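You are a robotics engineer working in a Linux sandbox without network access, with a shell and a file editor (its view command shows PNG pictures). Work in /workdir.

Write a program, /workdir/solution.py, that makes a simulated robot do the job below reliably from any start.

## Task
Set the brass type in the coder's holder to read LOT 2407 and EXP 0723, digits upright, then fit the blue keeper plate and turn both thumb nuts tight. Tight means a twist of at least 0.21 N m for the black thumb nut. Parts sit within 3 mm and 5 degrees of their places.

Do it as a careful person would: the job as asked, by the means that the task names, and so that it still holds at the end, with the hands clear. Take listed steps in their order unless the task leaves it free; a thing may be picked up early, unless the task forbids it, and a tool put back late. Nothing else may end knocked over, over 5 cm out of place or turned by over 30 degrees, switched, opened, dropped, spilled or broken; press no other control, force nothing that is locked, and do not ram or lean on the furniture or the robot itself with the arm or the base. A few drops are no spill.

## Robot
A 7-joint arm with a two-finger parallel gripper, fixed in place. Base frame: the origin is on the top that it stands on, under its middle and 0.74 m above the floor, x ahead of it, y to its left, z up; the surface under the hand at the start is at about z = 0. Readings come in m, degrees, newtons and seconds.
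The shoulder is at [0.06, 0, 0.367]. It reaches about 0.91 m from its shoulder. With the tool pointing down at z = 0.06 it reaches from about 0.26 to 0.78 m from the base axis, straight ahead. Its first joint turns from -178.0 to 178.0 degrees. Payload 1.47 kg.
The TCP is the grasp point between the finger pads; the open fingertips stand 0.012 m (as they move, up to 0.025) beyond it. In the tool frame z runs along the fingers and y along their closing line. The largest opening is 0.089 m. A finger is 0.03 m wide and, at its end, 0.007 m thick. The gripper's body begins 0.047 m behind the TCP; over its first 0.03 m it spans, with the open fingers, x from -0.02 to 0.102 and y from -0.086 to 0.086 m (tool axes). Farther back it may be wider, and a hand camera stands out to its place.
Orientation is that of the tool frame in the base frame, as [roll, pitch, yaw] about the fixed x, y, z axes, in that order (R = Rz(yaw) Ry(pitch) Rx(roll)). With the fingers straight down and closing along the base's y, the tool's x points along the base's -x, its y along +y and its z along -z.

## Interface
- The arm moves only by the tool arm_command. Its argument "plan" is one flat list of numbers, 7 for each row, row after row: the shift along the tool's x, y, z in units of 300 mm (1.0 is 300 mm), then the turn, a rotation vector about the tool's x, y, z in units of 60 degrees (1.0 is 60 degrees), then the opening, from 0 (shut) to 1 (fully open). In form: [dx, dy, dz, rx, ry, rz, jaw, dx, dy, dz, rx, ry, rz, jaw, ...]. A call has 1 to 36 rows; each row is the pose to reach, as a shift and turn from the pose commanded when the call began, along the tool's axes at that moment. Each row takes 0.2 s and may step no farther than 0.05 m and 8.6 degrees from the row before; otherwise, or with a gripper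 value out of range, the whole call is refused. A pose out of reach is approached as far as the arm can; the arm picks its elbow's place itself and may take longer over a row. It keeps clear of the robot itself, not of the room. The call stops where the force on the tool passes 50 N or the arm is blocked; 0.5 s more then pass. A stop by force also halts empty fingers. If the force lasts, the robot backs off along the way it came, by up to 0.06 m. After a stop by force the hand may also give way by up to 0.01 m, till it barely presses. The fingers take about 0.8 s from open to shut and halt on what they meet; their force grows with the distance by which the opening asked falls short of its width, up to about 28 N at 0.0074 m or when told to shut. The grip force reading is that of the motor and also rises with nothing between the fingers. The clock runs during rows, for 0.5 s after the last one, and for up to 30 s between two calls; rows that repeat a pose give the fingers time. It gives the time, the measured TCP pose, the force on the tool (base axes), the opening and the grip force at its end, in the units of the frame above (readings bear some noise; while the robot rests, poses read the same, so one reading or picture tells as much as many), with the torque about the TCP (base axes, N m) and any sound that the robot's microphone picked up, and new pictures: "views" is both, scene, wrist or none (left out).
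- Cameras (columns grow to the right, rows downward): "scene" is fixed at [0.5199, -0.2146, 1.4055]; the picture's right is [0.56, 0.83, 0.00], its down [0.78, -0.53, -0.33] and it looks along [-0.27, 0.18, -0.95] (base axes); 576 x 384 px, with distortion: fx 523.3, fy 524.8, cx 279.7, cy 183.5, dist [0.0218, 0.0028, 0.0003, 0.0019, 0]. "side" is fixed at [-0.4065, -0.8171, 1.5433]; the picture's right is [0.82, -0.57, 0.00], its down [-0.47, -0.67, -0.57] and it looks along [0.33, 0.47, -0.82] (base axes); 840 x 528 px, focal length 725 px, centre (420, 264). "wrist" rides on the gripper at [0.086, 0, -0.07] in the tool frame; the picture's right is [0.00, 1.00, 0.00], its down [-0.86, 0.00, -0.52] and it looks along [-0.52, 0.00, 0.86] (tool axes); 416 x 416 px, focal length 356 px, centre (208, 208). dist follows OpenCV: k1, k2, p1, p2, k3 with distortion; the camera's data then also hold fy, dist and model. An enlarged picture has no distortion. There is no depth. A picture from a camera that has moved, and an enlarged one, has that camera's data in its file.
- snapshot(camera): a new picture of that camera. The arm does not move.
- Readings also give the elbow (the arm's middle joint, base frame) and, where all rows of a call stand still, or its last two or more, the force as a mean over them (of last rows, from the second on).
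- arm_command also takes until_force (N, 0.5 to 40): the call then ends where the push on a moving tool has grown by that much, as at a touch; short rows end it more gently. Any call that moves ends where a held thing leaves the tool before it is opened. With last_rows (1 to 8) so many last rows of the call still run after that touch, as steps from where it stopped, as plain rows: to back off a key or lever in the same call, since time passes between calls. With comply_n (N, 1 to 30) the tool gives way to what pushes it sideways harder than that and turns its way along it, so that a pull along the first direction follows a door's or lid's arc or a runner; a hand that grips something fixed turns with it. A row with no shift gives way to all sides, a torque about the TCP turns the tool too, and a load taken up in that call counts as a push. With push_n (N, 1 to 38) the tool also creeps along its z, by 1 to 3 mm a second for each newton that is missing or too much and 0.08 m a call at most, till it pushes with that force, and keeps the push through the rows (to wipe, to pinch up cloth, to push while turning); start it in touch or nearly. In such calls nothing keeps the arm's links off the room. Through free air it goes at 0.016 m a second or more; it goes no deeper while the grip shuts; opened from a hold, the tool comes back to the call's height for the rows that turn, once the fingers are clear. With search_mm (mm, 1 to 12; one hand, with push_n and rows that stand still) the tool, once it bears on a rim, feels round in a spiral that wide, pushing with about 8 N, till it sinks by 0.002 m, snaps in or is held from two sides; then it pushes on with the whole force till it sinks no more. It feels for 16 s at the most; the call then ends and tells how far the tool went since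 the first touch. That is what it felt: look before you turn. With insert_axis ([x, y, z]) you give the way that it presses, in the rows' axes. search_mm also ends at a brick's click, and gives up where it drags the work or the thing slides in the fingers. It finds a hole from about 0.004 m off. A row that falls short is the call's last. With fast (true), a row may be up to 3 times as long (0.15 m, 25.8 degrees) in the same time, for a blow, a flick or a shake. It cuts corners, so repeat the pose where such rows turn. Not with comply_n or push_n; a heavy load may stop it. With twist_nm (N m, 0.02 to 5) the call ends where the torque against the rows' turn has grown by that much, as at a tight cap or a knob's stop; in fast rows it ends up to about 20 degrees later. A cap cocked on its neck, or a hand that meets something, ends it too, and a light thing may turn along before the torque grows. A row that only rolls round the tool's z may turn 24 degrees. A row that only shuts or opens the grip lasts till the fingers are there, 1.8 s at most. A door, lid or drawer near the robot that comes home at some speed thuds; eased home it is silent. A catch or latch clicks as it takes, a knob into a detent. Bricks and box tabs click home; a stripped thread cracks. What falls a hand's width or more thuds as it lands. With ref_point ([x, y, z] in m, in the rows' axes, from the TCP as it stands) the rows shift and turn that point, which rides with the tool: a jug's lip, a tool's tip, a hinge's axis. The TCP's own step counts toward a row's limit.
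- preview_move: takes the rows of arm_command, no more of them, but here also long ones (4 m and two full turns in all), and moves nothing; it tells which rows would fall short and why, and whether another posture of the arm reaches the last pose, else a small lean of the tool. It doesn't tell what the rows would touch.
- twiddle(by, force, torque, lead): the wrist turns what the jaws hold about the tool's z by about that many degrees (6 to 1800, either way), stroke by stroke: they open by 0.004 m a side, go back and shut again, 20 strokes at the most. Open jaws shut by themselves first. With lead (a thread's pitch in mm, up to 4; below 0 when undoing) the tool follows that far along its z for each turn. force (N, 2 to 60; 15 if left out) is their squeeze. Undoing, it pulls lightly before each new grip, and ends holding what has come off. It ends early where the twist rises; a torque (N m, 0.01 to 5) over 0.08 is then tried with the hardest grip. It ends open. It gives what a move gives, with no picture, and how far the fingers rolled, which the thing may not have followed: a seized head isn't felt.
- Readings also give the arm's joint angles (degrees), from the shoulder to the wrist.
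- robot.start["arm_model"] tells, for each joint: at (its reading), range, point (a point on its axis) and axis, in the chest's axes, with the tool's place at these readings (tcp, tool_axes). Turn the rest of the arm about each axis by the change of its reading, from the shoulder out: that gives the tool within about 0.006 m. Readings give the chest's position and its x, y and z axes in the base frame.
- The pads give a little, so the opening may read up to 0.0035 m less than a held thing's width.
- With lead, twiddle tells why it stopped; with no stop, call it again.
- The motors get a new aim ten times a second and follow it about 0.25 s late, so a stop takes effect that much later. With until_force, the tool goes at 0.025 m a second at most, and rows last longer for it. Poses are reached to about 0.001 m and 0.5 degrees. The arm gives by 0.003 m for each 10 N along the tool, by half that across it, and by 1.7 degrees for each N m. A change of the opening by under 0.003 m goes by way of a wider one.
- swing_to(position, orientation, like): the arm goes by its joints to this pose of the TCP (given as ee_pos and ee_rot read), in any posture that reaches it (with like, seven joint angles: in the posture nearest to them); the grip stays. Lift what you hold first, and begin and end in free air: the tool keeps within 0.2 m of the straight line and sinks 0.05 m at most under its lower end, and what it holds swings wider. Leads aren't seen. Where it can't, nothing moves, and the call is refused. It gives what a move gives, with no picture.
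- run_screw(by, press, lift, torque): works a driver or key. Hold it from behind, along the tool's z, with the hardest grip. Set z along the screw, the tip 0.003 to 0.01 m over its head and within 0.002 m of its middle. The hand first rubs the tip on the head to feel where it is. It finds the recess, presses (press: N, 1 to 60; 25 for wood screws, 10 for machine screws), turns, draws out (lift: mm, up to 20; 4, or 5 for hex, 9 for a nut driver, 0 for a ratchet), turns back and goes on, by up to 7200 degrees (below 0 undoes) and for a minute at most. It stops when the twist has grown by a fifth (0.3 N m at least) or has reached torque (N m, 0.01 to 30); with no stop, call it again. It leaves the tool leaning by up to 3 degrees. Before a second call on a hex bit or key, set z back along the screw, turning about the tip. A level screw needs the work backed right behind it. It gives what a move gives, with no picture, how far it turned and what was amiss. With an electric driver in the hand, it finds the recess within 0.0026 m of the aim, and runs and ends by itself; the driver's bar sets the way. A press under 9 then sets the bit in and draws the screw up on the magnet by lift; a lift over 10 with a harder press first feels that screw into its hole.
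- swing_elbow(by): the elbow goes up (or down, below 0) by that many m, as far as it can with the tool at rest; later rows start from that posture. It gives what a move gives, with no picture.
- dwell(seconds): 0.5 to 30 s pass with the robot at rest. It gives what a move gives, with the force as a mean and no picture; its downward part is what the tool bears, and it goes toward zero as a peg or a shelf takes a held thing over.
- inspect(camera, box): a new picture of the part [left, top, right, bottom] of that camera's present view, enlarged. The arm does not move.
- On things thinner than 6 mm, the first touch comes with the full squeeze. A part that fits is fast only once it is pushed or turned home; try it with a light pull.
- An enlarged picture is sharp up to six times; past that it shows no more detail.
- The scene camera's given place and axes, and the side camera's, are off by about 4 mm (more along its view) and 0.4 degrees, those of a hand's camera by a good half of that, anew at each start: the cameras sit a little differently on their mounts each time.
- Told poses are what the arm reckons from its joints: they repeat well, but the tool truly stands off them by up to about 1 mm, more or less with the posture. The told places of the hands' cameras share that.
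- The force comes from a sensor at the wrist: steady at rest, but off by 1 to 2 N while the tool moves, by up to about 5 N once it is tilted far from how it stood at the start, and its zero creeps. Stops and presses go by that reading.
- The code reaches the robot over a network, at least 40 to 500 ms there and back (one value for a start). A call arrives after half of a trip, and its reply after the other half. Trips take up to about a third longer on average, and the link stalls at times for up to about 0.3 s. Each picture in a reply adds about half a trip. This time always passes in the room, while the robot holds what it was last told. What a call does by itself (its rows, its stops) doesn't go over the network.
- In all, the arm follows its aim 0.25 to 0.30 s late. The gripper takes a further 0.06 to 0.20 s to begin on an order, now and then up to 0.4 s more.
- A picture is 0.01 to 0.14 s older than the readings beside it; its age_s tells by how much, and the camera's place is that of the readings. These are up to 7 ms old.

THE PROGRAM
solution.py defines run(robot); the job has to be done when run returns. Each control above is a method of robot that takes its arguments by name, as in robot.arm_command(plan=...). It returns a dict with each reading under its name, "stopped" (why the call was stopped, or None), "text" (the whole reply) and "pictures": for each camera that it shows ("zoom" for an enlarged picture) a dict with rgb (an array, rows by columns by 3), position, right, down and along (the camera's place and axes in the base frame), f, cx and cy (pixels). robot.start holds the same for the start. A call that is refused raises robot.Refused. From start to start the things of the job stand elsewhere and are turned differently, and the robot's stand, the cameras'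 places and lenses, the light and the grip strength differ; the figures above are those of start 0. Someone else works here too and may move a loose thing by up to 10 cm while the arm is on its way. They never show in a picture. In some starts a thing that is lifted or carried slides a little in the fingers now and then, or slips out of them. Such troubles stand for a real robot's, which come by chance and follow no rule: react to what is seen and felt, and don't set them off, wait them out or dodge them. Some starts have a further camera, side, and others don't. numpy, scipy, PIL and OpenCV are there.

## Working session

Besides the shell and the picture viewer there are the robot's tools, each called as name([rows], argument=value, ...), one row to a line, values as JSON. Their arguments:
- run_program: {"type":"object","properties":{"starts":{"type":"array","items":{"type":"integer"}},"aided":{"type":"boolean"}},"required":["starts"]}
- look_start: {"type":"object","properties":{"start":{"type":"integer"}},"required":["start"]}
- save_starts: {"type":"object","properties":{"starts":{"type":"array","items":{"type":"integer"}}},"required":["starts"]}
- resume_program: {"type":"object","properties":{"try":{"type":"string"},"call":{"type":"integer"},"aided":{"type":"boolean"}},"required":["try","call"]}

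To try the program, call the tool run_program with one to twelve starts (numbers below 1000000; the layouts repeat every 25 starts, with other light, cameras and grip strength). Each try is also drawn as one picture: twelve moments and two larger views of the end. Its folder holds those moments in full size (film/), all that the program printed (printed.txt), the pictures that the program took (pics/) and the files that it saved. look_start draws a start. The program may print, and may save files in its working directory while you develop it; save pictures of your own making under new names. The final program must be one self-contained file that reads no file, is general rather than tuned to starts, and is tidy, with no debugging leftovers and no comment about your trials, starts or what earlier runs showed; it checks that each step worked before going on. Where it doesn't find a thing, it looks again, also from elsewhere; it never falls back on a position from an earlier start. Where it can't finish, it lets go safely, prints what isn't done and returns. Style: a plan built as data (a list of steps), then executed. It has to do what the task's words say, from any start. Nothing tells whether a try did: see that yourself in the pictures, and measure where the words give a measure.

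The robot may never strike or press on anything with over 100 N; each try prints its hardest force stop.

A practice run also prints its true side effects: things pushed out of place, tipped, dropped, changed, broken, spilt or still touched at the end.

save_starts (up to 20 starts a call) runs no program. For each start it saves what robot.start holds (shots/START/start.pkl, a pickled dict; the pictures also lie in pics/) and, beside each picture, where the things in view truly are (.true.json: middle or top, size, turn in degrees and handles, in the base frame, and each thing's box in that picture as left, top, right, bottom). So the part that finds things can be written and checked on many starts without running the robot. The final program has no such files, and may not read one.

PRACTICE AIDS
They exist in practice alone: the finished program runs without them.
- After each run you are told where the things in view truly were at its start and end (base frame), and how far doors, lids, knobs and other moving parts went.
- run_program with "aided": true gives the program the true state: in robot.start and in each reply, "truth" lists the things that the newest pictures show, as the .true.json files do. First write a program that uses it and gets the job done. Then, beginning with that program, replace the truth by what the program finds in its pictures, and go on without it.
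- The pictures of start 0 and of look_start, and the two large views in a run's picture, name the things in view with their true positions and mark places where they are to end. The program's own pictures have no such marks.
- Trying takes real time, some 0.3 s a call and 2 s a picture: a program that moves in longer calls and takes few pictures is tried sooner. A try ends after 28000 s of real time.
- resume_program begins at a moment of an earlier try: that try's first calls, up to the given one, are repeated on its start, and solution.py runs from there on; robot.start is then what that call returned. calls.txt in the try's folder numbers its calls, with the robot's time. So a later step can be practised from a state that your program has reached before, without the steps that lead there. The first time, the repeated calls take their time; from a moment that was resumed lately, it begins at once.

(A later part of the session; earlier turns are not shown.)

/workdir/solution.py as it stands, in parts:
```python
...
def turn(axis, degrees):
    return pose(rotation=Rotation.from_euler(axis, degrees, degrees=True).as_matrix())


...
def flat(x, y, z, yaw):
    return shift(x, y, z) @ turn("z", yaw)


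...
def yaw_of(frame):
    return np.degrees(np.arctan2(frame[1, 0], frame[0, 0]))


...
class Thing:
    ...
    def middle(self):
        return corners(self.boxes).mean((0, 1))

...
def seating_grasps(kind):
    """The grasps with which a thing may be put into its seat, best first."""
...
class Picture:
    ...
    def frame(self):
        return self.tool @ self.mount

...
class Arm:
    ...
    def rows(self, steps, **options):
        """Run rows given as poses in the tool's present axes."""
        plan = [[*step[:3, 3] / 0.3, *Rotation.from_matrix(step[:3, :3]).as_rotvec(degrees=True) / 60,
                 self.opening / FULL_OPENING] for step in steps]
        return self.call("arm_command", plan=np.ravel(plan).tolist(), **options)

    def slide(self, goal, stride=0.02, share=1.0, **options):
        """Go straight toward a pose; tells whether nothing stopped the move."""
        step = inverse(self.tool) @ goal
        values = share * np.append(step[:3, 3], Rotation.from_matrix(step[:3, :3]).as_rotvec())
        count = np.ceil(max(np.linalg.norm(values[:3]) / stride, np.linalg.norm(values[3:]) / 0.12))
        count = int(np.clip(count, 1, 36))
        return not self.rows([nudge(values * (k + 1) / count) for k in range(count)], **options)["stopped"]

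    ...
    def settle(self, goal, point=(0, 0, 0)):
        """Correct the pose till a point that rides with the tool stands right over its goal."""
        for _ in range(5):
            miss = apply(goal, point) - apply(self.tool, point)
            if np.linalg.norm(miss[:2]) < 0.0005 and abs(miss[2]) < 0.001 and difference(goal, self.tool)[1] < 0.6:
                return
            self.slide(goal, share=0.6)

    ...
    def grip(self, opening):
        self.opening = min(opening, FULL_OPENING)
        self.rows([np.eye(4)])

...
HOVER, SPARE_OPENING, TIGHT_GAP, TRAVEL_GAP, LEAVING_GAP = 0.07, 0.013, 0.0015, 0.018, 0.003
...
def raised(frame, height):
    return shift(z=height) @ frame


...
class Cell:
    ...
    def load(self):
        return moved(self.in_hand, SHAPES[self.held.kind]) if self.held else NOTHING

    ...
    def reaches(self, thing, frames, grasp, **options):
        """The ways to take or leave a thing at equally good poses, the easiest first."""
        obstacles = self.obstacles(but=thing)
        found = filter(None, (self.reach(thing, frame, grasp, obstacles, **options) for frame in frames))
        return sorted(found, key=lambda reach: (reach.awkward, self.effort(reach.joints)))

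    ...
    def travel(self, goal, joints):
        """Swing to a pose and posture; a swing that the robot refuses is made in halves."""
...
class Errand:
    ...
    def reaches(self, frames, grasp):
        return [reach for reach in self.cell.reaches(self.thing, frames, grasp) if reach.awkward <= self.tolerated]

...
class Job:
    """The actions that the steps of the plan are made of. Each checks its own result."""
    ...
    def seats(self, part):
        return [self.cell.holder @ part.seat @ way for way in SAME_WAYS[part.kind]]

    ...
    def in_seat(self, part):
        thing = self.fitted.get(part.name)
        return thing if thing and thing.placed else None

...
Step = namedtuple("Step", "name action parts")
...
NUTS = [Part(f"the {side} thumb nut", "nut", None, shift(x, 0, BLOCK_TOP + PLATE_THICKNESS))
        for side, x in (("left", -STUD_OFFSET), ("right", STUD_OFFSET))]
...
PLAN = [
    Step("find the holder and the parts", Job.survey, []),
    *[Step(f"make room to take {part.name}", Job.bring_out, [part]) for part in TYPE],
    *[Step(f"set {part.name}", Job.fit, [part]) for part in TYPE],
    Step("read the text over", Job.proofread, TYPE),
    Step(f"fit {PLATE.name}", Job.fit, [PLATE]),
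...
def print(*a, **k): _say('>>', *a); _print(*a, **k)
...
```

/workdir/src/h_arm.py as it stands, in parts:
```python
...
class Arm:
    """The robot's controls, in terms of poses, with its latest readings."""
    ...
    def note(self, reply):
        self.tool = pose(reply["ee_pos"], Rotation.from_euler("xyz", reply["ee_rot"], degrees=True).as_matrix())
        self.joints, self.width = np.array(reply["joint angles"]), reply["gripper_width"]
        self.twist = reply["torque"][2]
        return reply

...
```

View /workdir/pics/s.png

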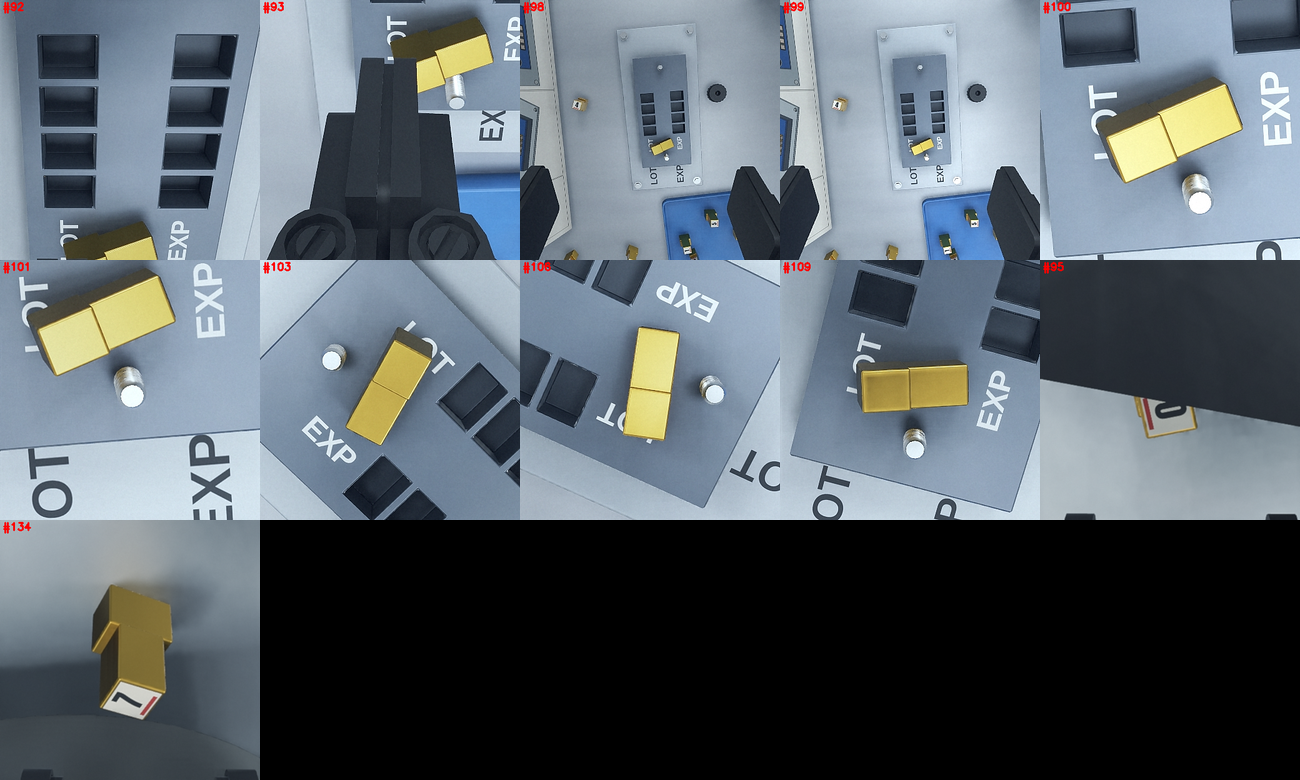

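```bash
cd /workdir; cat src/a_head.py src/d_things.py src/f_patterns.py | cut -c1-125
```

```text
"""Set the type in the carton coder, fit the keeper plate and tighten both thumb nuts.

Everything is found with the wrist camera. Lengths are in metres, angles in degrees,
and poses are 4 x 4 matrices in the base frame.
"""
import contextlib
import copy
import itertools
from collections import namedtuple
from functools import cache, cached_property

import cv2
import numpy as np
from scipy import ndimage
from scipy.optimize import least_squares
from scipy.spatial.transform import Rotation


# ------------------------------------------------------------------ the things of the job
# Each thing's frame lies in the middle of its underside, with x along the text.

WORK_RADIUS = 1.05
BLOCK_TOP, POCKET_FLOOR, POCKET_PITCH, ROW_OFFSET = 0.030, 0.014, 0.018, 0.024
STUD_OFFSET, STUD_TOP, THREAD_PITCH = 0.072, 0.0445, 0.00125
TYPE_HEIGHT, PLATE_THICKNESS, NUT_HEIGHT = 0.036, 0.006, 0.020
SHEET = turn("x", 63)
POCKETS = [shift((place - 1.5) * POCKET_PITCH, side * ROW_OFFSET, POCKET_FLOOR)
           for side in (1, -1) for place in range(4)]
BENCH = np.array([box((-2, 2), (-2, 2), (-0.5, 0))])

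SHAPES = {
    "type": [box((-0.007, 0.007), (-0.01, 0.01), (0, 0.016)),
             box((-0.007, 0.007), (-0.007, 0.007), (0.016, TYPE_HEIGHT))],
    "nut": post(0.015, (0.006, NUT_HEIGHT)) + post(0.009, (0, 0.006)),
    "plate": [box((-0.088, 0.088), (-0.04, 0.04), (0, PLATE_THICKNESS)),
              box((-0.024, 0.024), (-0.006, 0.006), (PLATE_THICKNESS, 0.04))],
    "holder": [box((-0.14, 0.14), (-0.065, 0.065), (0, 0.006)), box((-0.09, 0.09), (-0.042, 0.042), (0, BLOCK_TOP))]
    + [box((-0.004, 0.004), (-0.004, 0.004), (0, STUD_TOP), shift(x)) for x in (-STUD_OFFSET, STUD_OFFSET)]
    + [box((-0.006, 0.006), (-0.006, 0.006), (0, 0.012), shift(x, y)) for x in (-0.13, 0.13) for y in (-0.055, 0.055)],
    "tray": [box((-0.108, 0.108), (-0.088, 0.088), (0, 0.004))]
    + [box((-0.108, 0.108), (0.081, 0.088), (0, 0.014), turn("z", yaw)) for yaw in (0, 180)]
    + [box((0.101, 0.108), (-0.088, 0.088), (0, 0.014), turn("z", yaw)) for yaw in (0, 180)],
    "leaflet": [box((-0.212, 0.212), (0, 0.196), (0, 0.002)), box((-0.217, 0.217), (0, 0.319), (-0.01, 0.007), SHEET),
                box((-0.14, 0.14), (0, 0.313), (-0.126, 0), SHEET)],
    "wall": [box((-2, 2), (0.379, 0.7), (0, 2))],
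    "clutter": [box((-0.022, 0.022), (-0.022, 0.022), (0, TYPE_HEIGHT))],
}
LEAFLET_PRINT = np.array([box((-0.213, 0.213), (0.025, 0.313), (-0.004, 0.002), SHEET),
                          box((-0.13, 0.13), (0.025, 0.313), (-0.12, 0), SHEET)])
BASE_BOXES = {"holder": 2, "tray": 1, "plate": 1, "leaflet": 1}
RESTS = {"type": [np.eye(4), turn("x", 180), turn("y", 90), turn("y", -90), turn("x", 96), turn("x", -96)],
         "nut": [np.eye(4), turn("x", 180), turn("y", 90), turn("y", 45)], "plate": [np.eye(4)]}
SAME_WAYS = {"type": [np.eye(4)], "plate": [np.eye(4), turn("z", 180)],
             "nut": [turn("z", yaw) for yaw in range(0, 360, 20)]}


class Thing:
    """Something on the bench. One that is not sure has been seen, but not how it lies."""

    def __init__(self, kind, frame, digit=None, sure=True):
        self.kind, self.frame, self.digit, self.sure = kind, frame, digit, sure
        self.placed = False

    @property
    def boxes(self):
        return moved(self.frame, SHAPES[self.kind if self.sure else "clutter"])

    @property
    def middle(self):
        return corners(self.boxes).mean((0, 1))

    @property
    def radius(self):
        return np.linalg.norm(corners(self.boxes)[..., :2] - self.middle[:2], axis=-1).max()

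    def ways(self, frame):
        """The poses in which the thing would lie just as at the given one."""
        return [frame @ way for way in SAME_WAYS[self.kind]]


Grasp = namedtuple("Grasp", "tool width cost")
Faces = namedtuple("Faces", "middle width across along")

# Pairs of faces to pinch, with y from one to the other. The first pair serves to seat the thing.
FACES = {
    "type": [Faces(shift(z=0.028), 0.014, (-0.007, 0.007), (-0.01, 0.008)),
             Faces(flat(0, 0, 0.022, 90), 0.014, (-0.007, 0.007), (-0.012, 0.014)),
             Faces(shift(z=0.008), 0.02, (-0.007, 0.007), (-0.008, 0.008)),
             Faces(shift(z=0.018) @ turn("x", 90), TYPE_HEIGHT, (-0.007, 0.007), (-0.007, 0.007))],
    "plate": [Faces(shift(z=0.03), 0.012, (-0.015, 0.015), (-0.01, 0.01)),
              Faces(flat(0, 0, 0.03, 90), 0.048, (-0.006, 0.006), (-0.01, 0.01))],
    "nut": [Faces(shift(z=0.013), 0.03, (-0.003, 0.003), (-0.006, 0.006))],
}


def hand_gaps(tools, opening, obstacles, count=4):
    """The gap between the first boxes of the hand and the obstacles, for each pose of the tool."""
    return box_gaps(swept(tools, hand_boxes(opening)[:count]), obstacles, 0.005).reshape(-1, count).min(1)


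def grasps(kind, faces, tilts, acrosses, depths, cover=0.4):
    """Ways to pinch a pair of faces so that the pads cover enough of them, with the share left bare as cost."""
    points = [(a, 0, b) for a in np.linspace(*faces.across, 9) for b in np.linspace(*faces.along, 9)]
    tip, found = fingertip(faces.width), []
    for side, tilt in itertools.product((0, 180) if len(SAME_WAYS[kind]) == 1 else (0,), tilts):
        lean = turn("z", side) @ turn("x", 180) @ turn("y", tilt)
        x, _, z = apply(inverse(lean), points).T
        for across, depth in itertools.product(acrosses, depths):
            covered = np.mean((np.abs(x + across) < FINGER_HALF_WIDTH) & (z < depth))
            if covered >= cover:
                found.append(Grasp(faces.middle @ lean @ shift(-across, 0, depth - tip), faces.width, 1 - covered))
    gaps = hand_gaps([grasp.tool for grasp in found], faces.width + 0.005, np.array(SHAPES[kind]))
    return [grasp for grasp, gap in zip(found, gaps) if gap > 0.0018]


@cache
def seating_grasps(kind):
    """The grasps with which a thing may be put into its seat, best first."""
    tilts, *offsets = {"type": (range(-10, 31, 10), (-0.0075, 0, 0.0075), (0.007, 0.004, 0.001)),
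                       "plate": (range(-20, 41, 10), (0,), (0.007, 0.003, 0.0)),
                       "nut": ((0,), (0,), (0.005, 0.002, 0.0))}[kind]
    found = [grasp._replace(cost=grasp.cost + abs(tilt) / 40 + (tilt < 0) / 4)
             for tilt in tilts for grasp in grasps(kind, FACES[kind][0], [tilt], *offsets)]
    return sorted(found, key=lambda grasp: grasp.cost)


@cache
def all_grasps(kind):
    """The grasps with which a thing may be moved or turned over."""
    offsets = np.linspace(-0.0125, 0.0125, 11), np.linspace(-0.0025, 0.008, 8)
    return [grasp for faces in FACES[kind] for grasp in grasps(kind, faces, range(-180, 180, 10), *offsets, cover=0.25)]

# ------------------------------------------------------------------ finding the large things

Pattern = namedtuple("Pattern", "feature points values anchor yaws")


def pattern(feature, area, ground, patches, anchor, yaws, frame):
    """Points spread evenly over an area, each with the value of the last patch that covers it."""
    count = 610
    spread = np.stack([(np.arange(count) * 377 % count + 0.5) / count, (np.arange(count) + 0.5) / count], 1)
    low, high = np.array(area).T
    points = low + spread * (high - low)
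    values = np.full(count, float(ground))
    for x, y, value in patches:
        values[(points[:, 0] > x[0]) & (points[:, 0] < x[1]) & (points[:, 1] > y[0]) & (points[:, 1] < y[1])] = value
    order = np.random.default_rng(0).permutation(count)
    points = apply(frame, np.pad(points, ((0, 0), (0, 1))))
    return Pattern(feature, points[order], values[order], apply(frame, (*anchor, 0)), np.arange(0, yaws, 10))


HOLDER_PATTERN = pattern("grey", ((-0.1, 0.1), (-0.05, 0.05)), 1.0,
                         [((-0.09, 0.09), (-0.042, 0.042), 0.65), ((-0.035, 0.035), (0.0135, 0.0345), 0.15),
                          ((-0.035, 0.035), (-0.0345, -0.0135), 0.15)], (0, ROW_OFFSET), 360, shift(z=BLOCK_TOP))
PLATE_PATTERN = pattern("blue", ((-0.1, 0.1), (-0.052, 0.052)), 0.0,
                        [((-0.088, 0.088), (-0.04, 0.04), 1.0), ((-0.035, 0.035), (0.0165, 0.0315), 0.3),
                         ((-0.035, 0.035), (-0.0315, -0.0165), 0.3)], (0, 0), 180, shift(z=PLATE_THICKNESS))
TRAY_PATTERN = pattern("blue", ((-0.13, 0.13), (-0.11, 0.11)), 0.0,
                       [((-0.1075, 0.1075), (-0.0875, 0.0875), 1.0)], (0, 0), 180, shift(z=0.012))
LEAFLET_PATTERN = pattern("blue", ((-0.12, 0.205), (0.02, 0.24)), 0.0,
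                          [((0.055, 0.195), (0.034, 0.1), 0.25), ((0.081, 0.168), (0.047, 0.089), 1.0),
                           ((-0.064, -0.024), (0.072, 0.101), 0.8), ((-0.024, 0.014), (0.064, 0.094), 0.8),
                           ((0.124, 0.174), (0.2, 0.221), 1.0)], (0.125, 0.068), 360, SHEET)


def dark_mask(picture):
    return (picture.grey < 0.45 * np.median(picture.grey[picture.clear])) & picture.clear


def blue_mask(picture):
    return (picture.blue > np.percentile(picture.blue[picture.clear], 25) + 0.2) & picture.clear


def pattern_scores(picture, image, shape, places, count):
    """How well the pattern matches with its anchor at each place (x, y, yaw)."""
    x, y, z = (shape.points[:count] - shape.anchor * (1, 1, 0)).T
    cos, sin = np.cos(np.radians(places[:, 2:])), np.sin(np.radians(places[:, 2:]))
    points = np.stack(np.broadcast_arrays(places[:, :1] + cos * x - sin * y, places[:, 1:2] + sin * x + cos * y, z), -1)
    match, share = likeness(sample(image, picture.project(points)), shape.values[:count])
    return np.where(share > 0.55, match * share ** 0.25, -1)


def locate(pictures, shape, level=0.0, plausible=lambda frame: True):
    """The best place of a pattern in the pictures: how well it matches, its pose, and the picture."""
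    shape = shape._replace(points=shape.points + level * UP, anchor=shape.anchor + level * UP)
    steps = np.array(list(itertools.product((-1, 0, 1), repeat=3))) * (0.004, 0.004, 3.0)
    best = (-1.0, None, None)
    for picture in pictures:
        mask = dark_mask(picture) if shape.feature == "grey" else blue_mask(picture)
        spots = picture.on_plane(np.argwhere(mask)[:, ::-1] + 0.5, shape.anchor)[:, :2]
        spots = np.unique(np.round(spots[np.linalg.norm(spots, axis=1) < WORK_RADIUS] / 0.01), axis=0) * 0.01
        if not len(spots):
            continue
        feature = getattr(picture, shape.feature)
        rough, sharp = (np.where(picture.clear, blurred(feature, s), np.nan).astype(np.float32) for s in (2.0, 0.8))
        places = np.column_stack([np.repeat(spots, len(shape.yaws), 0), np.tile(shape.yaws, len(spots))])
        scores = pattern_scores(picture, rough, shape, places, 60)
        places = places[np.argsort(-scores)[:400]]
        for place in places[np.argsort(-pattern_scores(picture, rough, shape, places, None))[:4]]:
            for size in (1, 1, 1, 0.5, 0.5, 0.5, 0.25, 0.25, 0.12):
                scores = pattern_scores(picture, sharp, shape, place + size * steps, None)
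                place = place + size * steps[scores.argmax()]
            frame = flat(*place[:2], level, place[2]) @ shift(*-shape.anchor[:2])
            if scores.max() > best[0] and plausible(frame):
                best = (scores.max(), frame, picture)
    return best
```

```bash
cd /workdir; cat dev/build.sh; cat > dev/probe.py <<'EOF'

# ---- PROBE (dev only): after the job, load each nut again and see whether it turns
_withdraw = Job.withdraw
def _nut_turn(job, nut):
    r = job.arm.robot.snapshot(camera="wrist")
    T = r['truth']; T = T['things'] if isinstance(T, dict) else T
    near = [t for t in T if 'nut' in t['name'] and np.linalg.norm(np.array(t['centre'][:2]) - nut.middle[:2]) < .02]
    return [{k: v for k, v in t.items() if k not in ('box', 'name', 'size', 'handles')} for t in near]
def _probe(job):
    _withdraw(job)
    arm, cell = job.arm, job.cell
    for part in NUTS:
        nut, grasp = job.in_seat(part), seating_grasps("nut")[0]
        reach = cell.reaches(nut, job.seats(part), grasp, seating=True)[0]
        arm.grip(grasp.width + SPARE_OPENING)
        cell.travel(reach.hover, reach.joints)
        start = flat(*nut.frame[:2, 3], part.seat[2, 3], yaw_of(reach.frame)) @ grasp.tool
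        print('PROBE', part.name, 'before', _nut_turn(job, nut))
        for want in (0.24,):
            arm.slide(start, stride=0.01); arm.settle(start); zero = arm.twist; arm.grip(0); tw = [round(arm.twist - zero, 2)]
            while tw[-1] < want and len(tw) < 40:
                arm.rows([turn("z", 0.75), turn("z", 1.5)]); tw.append(round(arm.twist - zero, 2))
            arm.grip(grasp.width + SPARE_OPENING); arm.slide(raised(arm.tool, HOVER))
            print('PROBE twists', tw, 'after', _nut_turn(job, nut))
Job.withdraw = _probe
PLAN[-1] = Step("take the hand clear", _probe, [])
EOF
sh dev/build.sh trace probe; tail -4 solution.py; python3 - <<'EOF'
import json,glob
f=glob.glob('/workdir/shots/4/pics/*.true.json')[0];d=json.load(open(f));print(type(d),list(d)[:5]);print([t for t in d['things'] if 'nut' in t['name']])
EOF
```

```text
cd /workdir; cat src/*.py > solution.py; for f in "$@"; do cat dev/$f.py >> solution.py; done; python3 -W ignore -c "exec(open('solution.py').read())" && wc -l solution.py
2122 solution.py
            arm.grip(grasp.width + SPARE_OPENING); arm.slide(raised(arm.tool, HOVER))
            print('PROBE twists', tw, 'after', _nut_turn(job, nut))
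Job.withdraw = _probe
PLAN[-1] = Step("take the hand clear", _probe, [])
<class 'dict'> ['time_s', 'things']
[{'name': 'black thumb nut', 'centre': [0.097, -0.287, 0.01], 'size': [0.03, 0.03, 0.02], 'yaw': 29.0, 'tilt': 0, 'foot_top_z': [0.0, 0.021]}, {'name': 'black thumb nut', 'centre': [0.381, -0.159, 0.01], 'size': [0.03, 0.03, 0.02], 'yaw': -20.0, 'tilt': 0, 'foot_top_z': [0.0, 0.021]}]
```

run_program(starts=[139,143,145], aided=true)

```text
start 139: the program ran to its end; ended at 1147 s after 584 calls; force stops 0; side effects: none; picture: runs/036_start139/film.png
truly, at the start (base frame, m): brass number zero middle [0.241, 0.335, 0.018], turned -150.0 degrees; brass number zero middle [0.339, 0.223, 0.018], turned -48.0 degrees; brass number two middle [0.477, 0.093, 0.018], turned -156.0 degrees; brass number two middle [0.155, 0.448, 0.018], turned 108.0 degrees; brass number three middle [0.376, 0.192, 0.018], turned 30.0 degrees; brass number four middle [0.352, 0.163, 0.018], turned -48.0 degrees; brass number seven middle [0.257, 0.19, 0.018], turned -1.0 degrees; brass number seven middle [0.237, 0.42, 0.018], turned -172.0 degrees; blue keeper plate middle [0.627, -0.176, 0.02], turned -131.0 degrees; black thumb nut middle [0.522, -0.044, 0.01], turned 99.0 degrees; black thumb nut middle [0.368, -0.117, 0.01], turned -20.0 degrees; leaflet middle [0.532, 0.25, 0.133], turned -43.0 degrees
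truly, at the end (base frame, m): brass number zero middle [0.3, 0.055, 0.032], turned -45.0 degrees; brass number zero middle [0.359, 0.063, 0.032], turned -45.0 degrees; brass number two middle [0.334, 0.089, 0.032], turned -45.0 degrees; brass number two middle [0.325, 0.029, 0.032], turned -45.0 degrees; brass number three middle [0.338, 0.017, 0.032], turned -45.0 degrees; brass number four middle [0.346, 0.076, 0.032], turned -45.0 degrees; brass number seven middle [0.372, 0.051, 0.032], turned -45.0 degrees; brass number seven middle [0.313, 0.042, 0.032], turned -45.0 degrees; blue keeper plate middle [0.335, 0.053, 0.05], turned -45.0 degrees; black thumb nut middle [0.387, 0.002, 0.047], turned 157.0 degrees; black thumb nut middle [0.285, 0.104, 0.047], turned -148.0 degrees; leaflet middle [0.532, 0.25, 0.133], turned -43.0 degrees; brass number five middle [0.187, 0.209, 0.022], turned -50.0 degrees; brass number six middle [0.15, 0.173, 0.022], turned -45.0 degrees; brass number eight middle [0.117, 0.205, 0.022], turned -47.0 degrees; brass number one middle [0.191, 0.279, 0.022], turned -41.0 degrees
PROBE the left thumb nut before [{'centre': [0.285, 0.104, 0.047], 'yaw': -148.0, 'tilt': 0, 'foot_top_z': [0.036, 0.057]}]
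PROBE twists [0.08, 0.38] after [{'centre': [0.285, 0.104, 0.047], 'yaw': -148.0, 'tilt': 0, 'foot_top_z': [0.036, 0.057]}]
PROBE the right thumb nut before [{'centre': [0.387, 0.002, 0.047], 'yaw': 157.0, 'tilt': 0, 'foot_top_z': [0.036, 0.057]}]
PROBE twists [0.05, 0.19, 0.12, 0.12, 0.11, 0.1, 0.01, 0.03, 0.14, 0.25] after [{'centre': [0.387, 0.002, 0.047], 'yaw': 157.0, 'tilt': 0, 'foot_top_z': [0.036, 0.057]}]
Done: the holder reads LOT 2407 and EXP 0723, the plate is on and both nuts are tight.
end; real 1209 cpu 31 pics 97

start 143: the program ran to its end; ended at 1072 s after 648 calls; force stops 0; side effects: none; picture: runs/036_start143/film.png
truly, at the start (base frame, m): brass number zero middle [0.365, 0.091, 0.018], turned -77.0 degrees; brass number zero middle [0.433, 0.167, 0.018], turned -104.0 degrees; brass number two middle [0.434, 0.081, 0.018], turned 172.0 degrees; brass number two middle [0.346, 0.239, 0.018], turned -77.0 degrees; brass number three middle [0.34, 0.01, 0.018], turned 27.0 degrees; brass number four middle [0.16, 0.247, 0.018], turned -75.0 degrees; brass number seven middle [0.341, -0.102, 0.018], turned 21.0 degrees; brass number seven middle [0.387, 0.135, 0.018], turned -167.0 degrees; blue keeper plate middle [0.019, -0.324, 0.02], turned 164.0 degrees; black thumb nut middle [0.282, -0.35, 0.011], turned 162.0 degrees; black thumb nut middle [0.093, -0.445, 0.01], turned -14.0 degrees; leaflet middle [0.491, -0.174, 0.133], turned -94.0 degrees; brass number one middle [0.282, 0.062, 0.022], turned -86.0 degrees; brass number five middle [0.23, 0.016, 0.022], turned -95.0 degrees; blue type tray middle [0.23, 0.085, 0.007], turned -90.0 degrees; brass number eight middle [0.178, 0.062, 0.022], turned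 -92.0 degrees
truly, at the end (base frame, m): brass number zero middle [0.249, -0.209, 0.032], turned -91.0 degrees; brass number zero middle [0.201, -0.173, 0.032], turned -90.0 degrees; brass number two middle [0.249, -0.173, 0.032], turned -90.0 degrees; brass number two middle [0.201, -0.209, 0.032], turned -90.0 degrees; brass number three middle [0.201, -0.227, 0.032], turned -90.0 degrees; brass number four middle [0.249, -0.191, 0.032], turned -90.0 degrees; brass number seven middle [0.249, -0.227, 0.032], turned -90.0 degrees; brass number seven middle [0.201, -0.191, 0.032], turned -90.0 degrees; blue keeper plate middle [0.226, -0.2, 0.05], turned -90.0 degrees; black thumb nut middle [0.225, -0.128, 0.047], turned -90.0 degrees; black thumb nut middle [0.225, -0.272, 0.047], turned -110.0 degrees; leaflet middle [0.491, -0.174, 0.133], turned -94.0 degrees; brass number five middle [0.23, 0.016, 0.022], turned -95.0 degrees; brass number six middle [0.178, 0.016, 0.022], turned -90.0 degrees; brass number eight middle [0.178, 0.062, 0.022], turned -92.0 degrees; brass number one middle [0.282, 0.062, 0.022], turned -86.0 degrees
Setback (set the 7 in place 2 of EXP): the held thing slipped out of the fingers
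PROBE the left thumb nut before [{'centre': [0.225, -0.128, 0.047], 'yaw': -89.0, 'tilt': 0, 'foot_top_z': [0.036, 0.057]}]
PROBE twists [0.14, 0.16, 0.24] after [{'centre': [0.225, -0.128, 0.047], 'yaw': -90.0, 'tilt': 0, 'foot_top_z': [0.036, 0.057]}]
PROBE the right thumb nut before [{'centre': [0.225, -0.272, 0.047], 'yaw': -110.0, 'tilt': 0, 'foot_top_z': [0.036, 0.057]}]
PROBE twists [0.05, 0.25] after [{'centre': [0.225, -0.272, 0.047], 'yaw': -110.0, 'tilt': 0, 'foot_top_z': [0.036, 0.057]}]
Done: the holder reads LOT 2407 and EXP 0723, the plate is on and both nuts are tight.
end; real 1124 cpu 60 pics 114

start 145: the program ran to its end; ended at 1094 s after 625 calls; force stops 0; side effects: none; picture: runs/036_start145/film.png
truly, at the start (base frame, m): brass number zero middle [0.736, 0.172, 0.018], turned 152.0 degrees; brass number zero middle [0.619, 0.081, 0.018], turned 171.0 degrees; brass number two middle [0.576, 0.41, 0.018], turned 17.0 degrees; brass number two middle [0.516, -0.013, 0.018], turned 13.0 degrees; brass number three middle [0.58, 0.004, 0.018], turned 46.0 degrees; brass number four middle [0.652, 0.051, 0.018], turned -65.0 degrees; brass number seven middle [0.659, 0.369, 0.022], turned 140.0 degrees; brass number seven middle [0.819, 0.281, 0.018], turned 119.0 degrees; blue keeper plate middle [0.18, -0.277, 0.02], turned 114.0 degrees; black thumb nut middle [0.277, -0.201, 0.01], turned -89.0 degrees; black thumb nut middle [0.254, -0.062, 0.01], turned -126.0 degrees; brass number six middle [0.561, 0.239, 0.022], turned -135.0 degrees; brass number five middle [0.598, 0.202, 0.022], turned -140.0 degrees; brass number eight middle [0.594, 0.272, 0.022], turned -137.0 degrees
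truly, at the end (base frame, m): brass number zero middle [0.444, 0.089, 0.032], turned -136.0 degrees; brass number zero middle [0.452, 0.03, 0.032], turned -135.0 degrees; brass number two middle [0.419, 0.063, 0.032], turned -135.0 degrees; brass number two middle [0.478, 0.055, 0.032], turned -135.0 degrees; brass number three middle [0.406, 0.051, 0.032], turned -135.0 degrees; brass number four middle [0.465, 0.042, 0.032], turned -135.0 degrees; brass number seven middle [0.432, 0.076, 0.032], turned -135.0 degrees; brass number seven middle [0.44, 0.017, 0.032], turned -135.0 degrees; blue keeper plate middle [0.442, 0.052, 0.05], turned -135.0 degrees; black thumb nut middle [0.391, 0.002, 0.047], turned -107.0 degrees; black thumb nut middle [0.493, 0.104, 0.047], turned 170.0 degrees; leaflet middle [0.653, -0.13, 0.133], turned -136.0 degrees; brass number five middle [0.598, 0.202, 0.022], turned -140.0 degrees; brass number six middle [0.561, 0.239, 0.022], turned -135.0 degrees; brass number eight middle [0.594, 0.272, 0.022], turned -137.0 degrees; brass number one middle [0.668, 0.198, 0.022], turned -131.0 degrees
PROBE the left thumb nut before [{'centre': [0.493, 0.104, 0.047], 'yaw': 171.0, 'tilt': 0, 'foot_top_z': [0.036, 0.057]}]
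PROBE twists [0.11, 0.18, 0.16, 0.09, 0.04, 0.26] after [{'centre': [0.493, 0.104, 0.047], 'yaw': 170.0, 'tilt': 0, 'foot_top_z': [0.036, 0.057]}]
PROBE the right thumb nut before [{'centre': [0.391, 0.002, 0.047], 'yaw': -107.0, 'tilt': 0, 'foot_top_z': [0.036, 0.057]}]
PROBE twists [-0.05, 0.4] after [{'centre': [0.391, 0.002, 0.047], 'yaw': -107.0, 'tilt': 0, 'foot_top_z': [0.036, 0.057]}]
Done: the holder reads LOT 2407 and EXP 0723, the plate is on and both nuts are tight.
end; real 1142 cpu 59 pics 115
```

```bash
cd /workdir; grep -h wrench runs/036_*/trace.txt; tail -3 runs/036_start143/calls.txt; cat > dev/curve.py <<'EOF'

def run(robot):
    start = dict(robot.start)
    arm = Arm.__new__(Arm); arm.robot = robot; arm.note(start); arm.opening = arm.width
    def yaw():
        T = robot.snapshot(camera="wrist")['truth']; T = T['things'] if isinstance(T, dict) else T
        return [t['yaw'] for t in T if 'nut' in t['name'] and np.linalg.norm(np.array(t['centre'][:2]) - arm.tool[:2, 3]) < .02]
    print('start', yaw())
    low = raised(arm.tool, -HOVER)
    arm.slide(low, stride=0.01); arm.settle(low); zero = arm.twist; arm.grip(0)
    out = []
    for k in range(20):
        arm.rows([turn("z", -1.5), turn("z", -3)]); out.append((round(arm.twist - zero, 2), *yaw()))
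    print('loosen', out)
    arm.grip(0.043); zero = arm.twist; arm.grip(0); out = []
    for k in range(30):
        arm.rows([turn("z", 1.5), turn("z", 3)]); out.append((round(arm.twist - zero, 2), *yaw()))
        if out[-1][0] > 0.4: break
    print('tighten', out)
    arm.grip(0.043); print('open', yaw()); arm.slide(raised(arm.tool, HOVER))
EOF
sh dev/build.sh curve
```

```text
785s #420   wrench 0.4 zero 0.01 [-0.11, -0.02, 0.41] 27.9
1098s #552   wrench 0.37 zero 0.0 [-0.05, -0.08, 0.37] 28.0
771s #487   wrench 0.41 zero 0.01 [-0.11, 0.31, 0.42] 28.2
1038s #621   wrench 0.41 zero 0.01 [-0.02, -0.05, 0.42] 27.9
782s #469   wrench 0.4 zero 0.0 [0.01, 0.3, 0.4] 20.8
1058s #596   wrench 0.41 zero 0.0 [0.09, -0.11, 0.41] 21.2
644 1070.1 s arm_command
645 1071.6 s arm_command
646 1071.7 s snapshot
2041 solution.py
```

resume_program(try="036_start143", call=646, aided=true)

```text
start 143: the program ran to its end; ended at 1120 s after 89 calls; force stops 0; side effects: none; picture: runs/037_start143/film.png
truly, at the start (base frame, m): brass number zero middle [0.365, 0.091, 0.018], turned -77.0 degrees; brass number zero middle [0.433, 0.167, 0.018], turned -104.0 degrees; brass number two middle [0.434, 0.081, 0.018], turned 172.0 degrees; brass number two middle [0.346, 0.239, 0.018], turned -77.0 degrees; brass number three middle [0.34, 0.01, 0.018], turned 27.0 degrees; brass number four middle [0.16, 0.247, 0.018], turned -75.0 degrees; brass number seven middle [0.341, -0.102, 0.018], turned 21.0 degrees; brass number seven middle [0.387, 0.135, 0.018], turned -167.0 degrees; blue keeper plate middle [0.019, -0.324, 0.02], turned 164.0 degrees; black thumb nut middle [0.282, -0.35, 0.011], turned 162.0 degrees; black thumb nut middle [0.093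, -0.445, 0.01], turned -14.0 degrees; leaflet middle [0.491, -0.174, 0.133], turned -94.0 degrees; brass number one middle [0.282, 0.062, 0.022], turned -86.0 degrees; brass number five middle [0.23, 0.016, 0.022], turned -95.0 degrees; blue type tray middle [0.23, 0.085, 0.007], turned -90.0 degrees; brass number eight middle [0.178, 0.062, 0.022], turned -92.0 degrees
truly, at the end (base frame, m): brass number zero middle [0.249, -0.209, 0.032], turned -91.0 degrees; brass number zero middle [0.201, -0.173, 0.032], turned -90.0 degrees; brass number two middle [0.249, -0.173, 0.032], turned -90.0 degrees; brass number two middle [0.201, -0.209, 0.032], turned -90.0 degrees; brass number three middle [0.201, -0.227, 0.032], turned -90.0 degrees; brass number four middle [0.249, -0.191, 0.032], turned -90.0 degrees; brass number seven middle [0.249, -0.227, 0.032], turned -90.0 degrees; brass number seven middle [0.36, 0.131, 0.007], turned 6.0 degrees; blue keeper plate middle [0.225, -0.201, 0.05], turned -90.0 degrees; black thumb nut middle [0.225, -0.128, 0.047], turned -86.0 degrees; black thumb nut middle [0.225, -0.272, 0.047], turned -88.0 degrees; leaflet middle [0.491, -0.174, 0.133], turned -94.0 degrees; brass number five middle [0.23, 0.016, 0.022], turned -95.0 degrees; brass number six middle [0.178, 0.016, 0.022], turned -90.0 degrees; brass number eight middle [0.178, 0.062, 0.022], turned -92.0 degrees; brass number one middle [0.282, 0.062, 0.022], turned -86.0 degrees
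start [-86.0]
loosen [(-0.22, -85.0), (-0.1, -85.0), (-0.26, -85.0), (-0.19, -83.0), (-0.25, -80.0), (-0.07, -77.0), (-0.14, -74.0), (-0.13, -71.0), (-0.07, -68.0), (-0.06, -65.0), (0.0, -62.0), (-0.02, -59.0), (0.01, -56.0), (-0.04, -53.0), (0.0, -51.0), (-0.03, -47.0), (-0.04, -44.0), (-0.02, -41.0), (0.01, -39.0), (-0.03, -35.0)]
tighten [(0.02, -38.0), (0.02, -41.0), (0.04, -44.0), (0.01, -47.0), (0.02, -50.0), (0.03, -53.0), (0.03, -56.0), (0.02, -59.0), (-0.03, -62.0), (0.05, -65.0), (0.01, -68.0), (-0.03, -71.0), (0.19, -74.0), (0.24, -77.0), (0.29, -80.0), (0.31, -83.0), (0.37, -85.0), (0.44, -88.0)]
open [-88.0]
```

```bash
cd /workdir; sh dev/build.sh; grep -n -i "open(\|pickle\|truth\|debug\|trial\|start [0-9]\|layout\|earlier\|TODO\|import " solution.py; grep -n "print(" solution.py; awk 'length>120' solution.py | wc -l; python3 -m pyflakes solution.py 2>&1 | head; cat src/b_geom.py src/c_kin.py | grep -n '"""\|#' | cut -c1-150; cp solution.py dev/final_v1.py
```

```text
2021 solution.py
6:import contextlib
7:import copy
8:import itertools
9:from collections import namedtuple
10:from functools import cache, cached_property
12:import cv2
13:import numpy as np
14:from scipy import ndimage
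15:from scipy.optimize import least_squares
16:from scipy.spatial.transform import Rotation
2010:            print(f"Setback ({step.name}): {setback}")
2019:            print("Not done:", "; ".join(left.name for left in PLAN[index:]))
2021:    print(f"Done: the holder reads LOT {LOT} and EXP {EXP}, the plate is on and both nuts are tight.")
0
python3.13: No module named pyflakes
2:# ------------------------------------------------------------------ geometry
27:    """A pose from a shift and a rotation vector in radians."""
44:    """Level directions (x, y)."""
61:    """Level distance between two poses."""
66:    """Distance and angle between two poses."""
72:    """A pose shifted by a length toward another."""
77:    """A box from its spans in a frame: its pose, with the half sizes in the last row."""
85:    """The boxes at each of the poses."""
97:    """An upright cylinder, as four crossed boxes."""
109:    """Distance of every point from every box."""
115:    """The gap from each of the first boxes to the second set, by separating axes; below 0 they overlap."""
136:    """How far each ray goes, in its own lengths, till it meets one of the boxes."""
149:# ------------------------------------------------------------------ the robot's shape
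159:    """How far the fingertips stand beyond the TCP; the fingers swing on 55 mm links."""
164:    """The gripper and its camera in the tool frame; the first two boxes are the fingertips."""
179:    """The arm's joints, from the model that the robot gives at the start."""
193:        """Tool poses, joint points and joint axes for rows of joint angles."""
206:        """Joint angles for the targets near the seeds, and which of them are good.
209:        """
229:        """For each target, the postures with the elbow up that reach it, the plainest first.
232:        """
249:        """Tool poses, and balls (middles, radii) round the elbow, the forearm and the wrist."""
```

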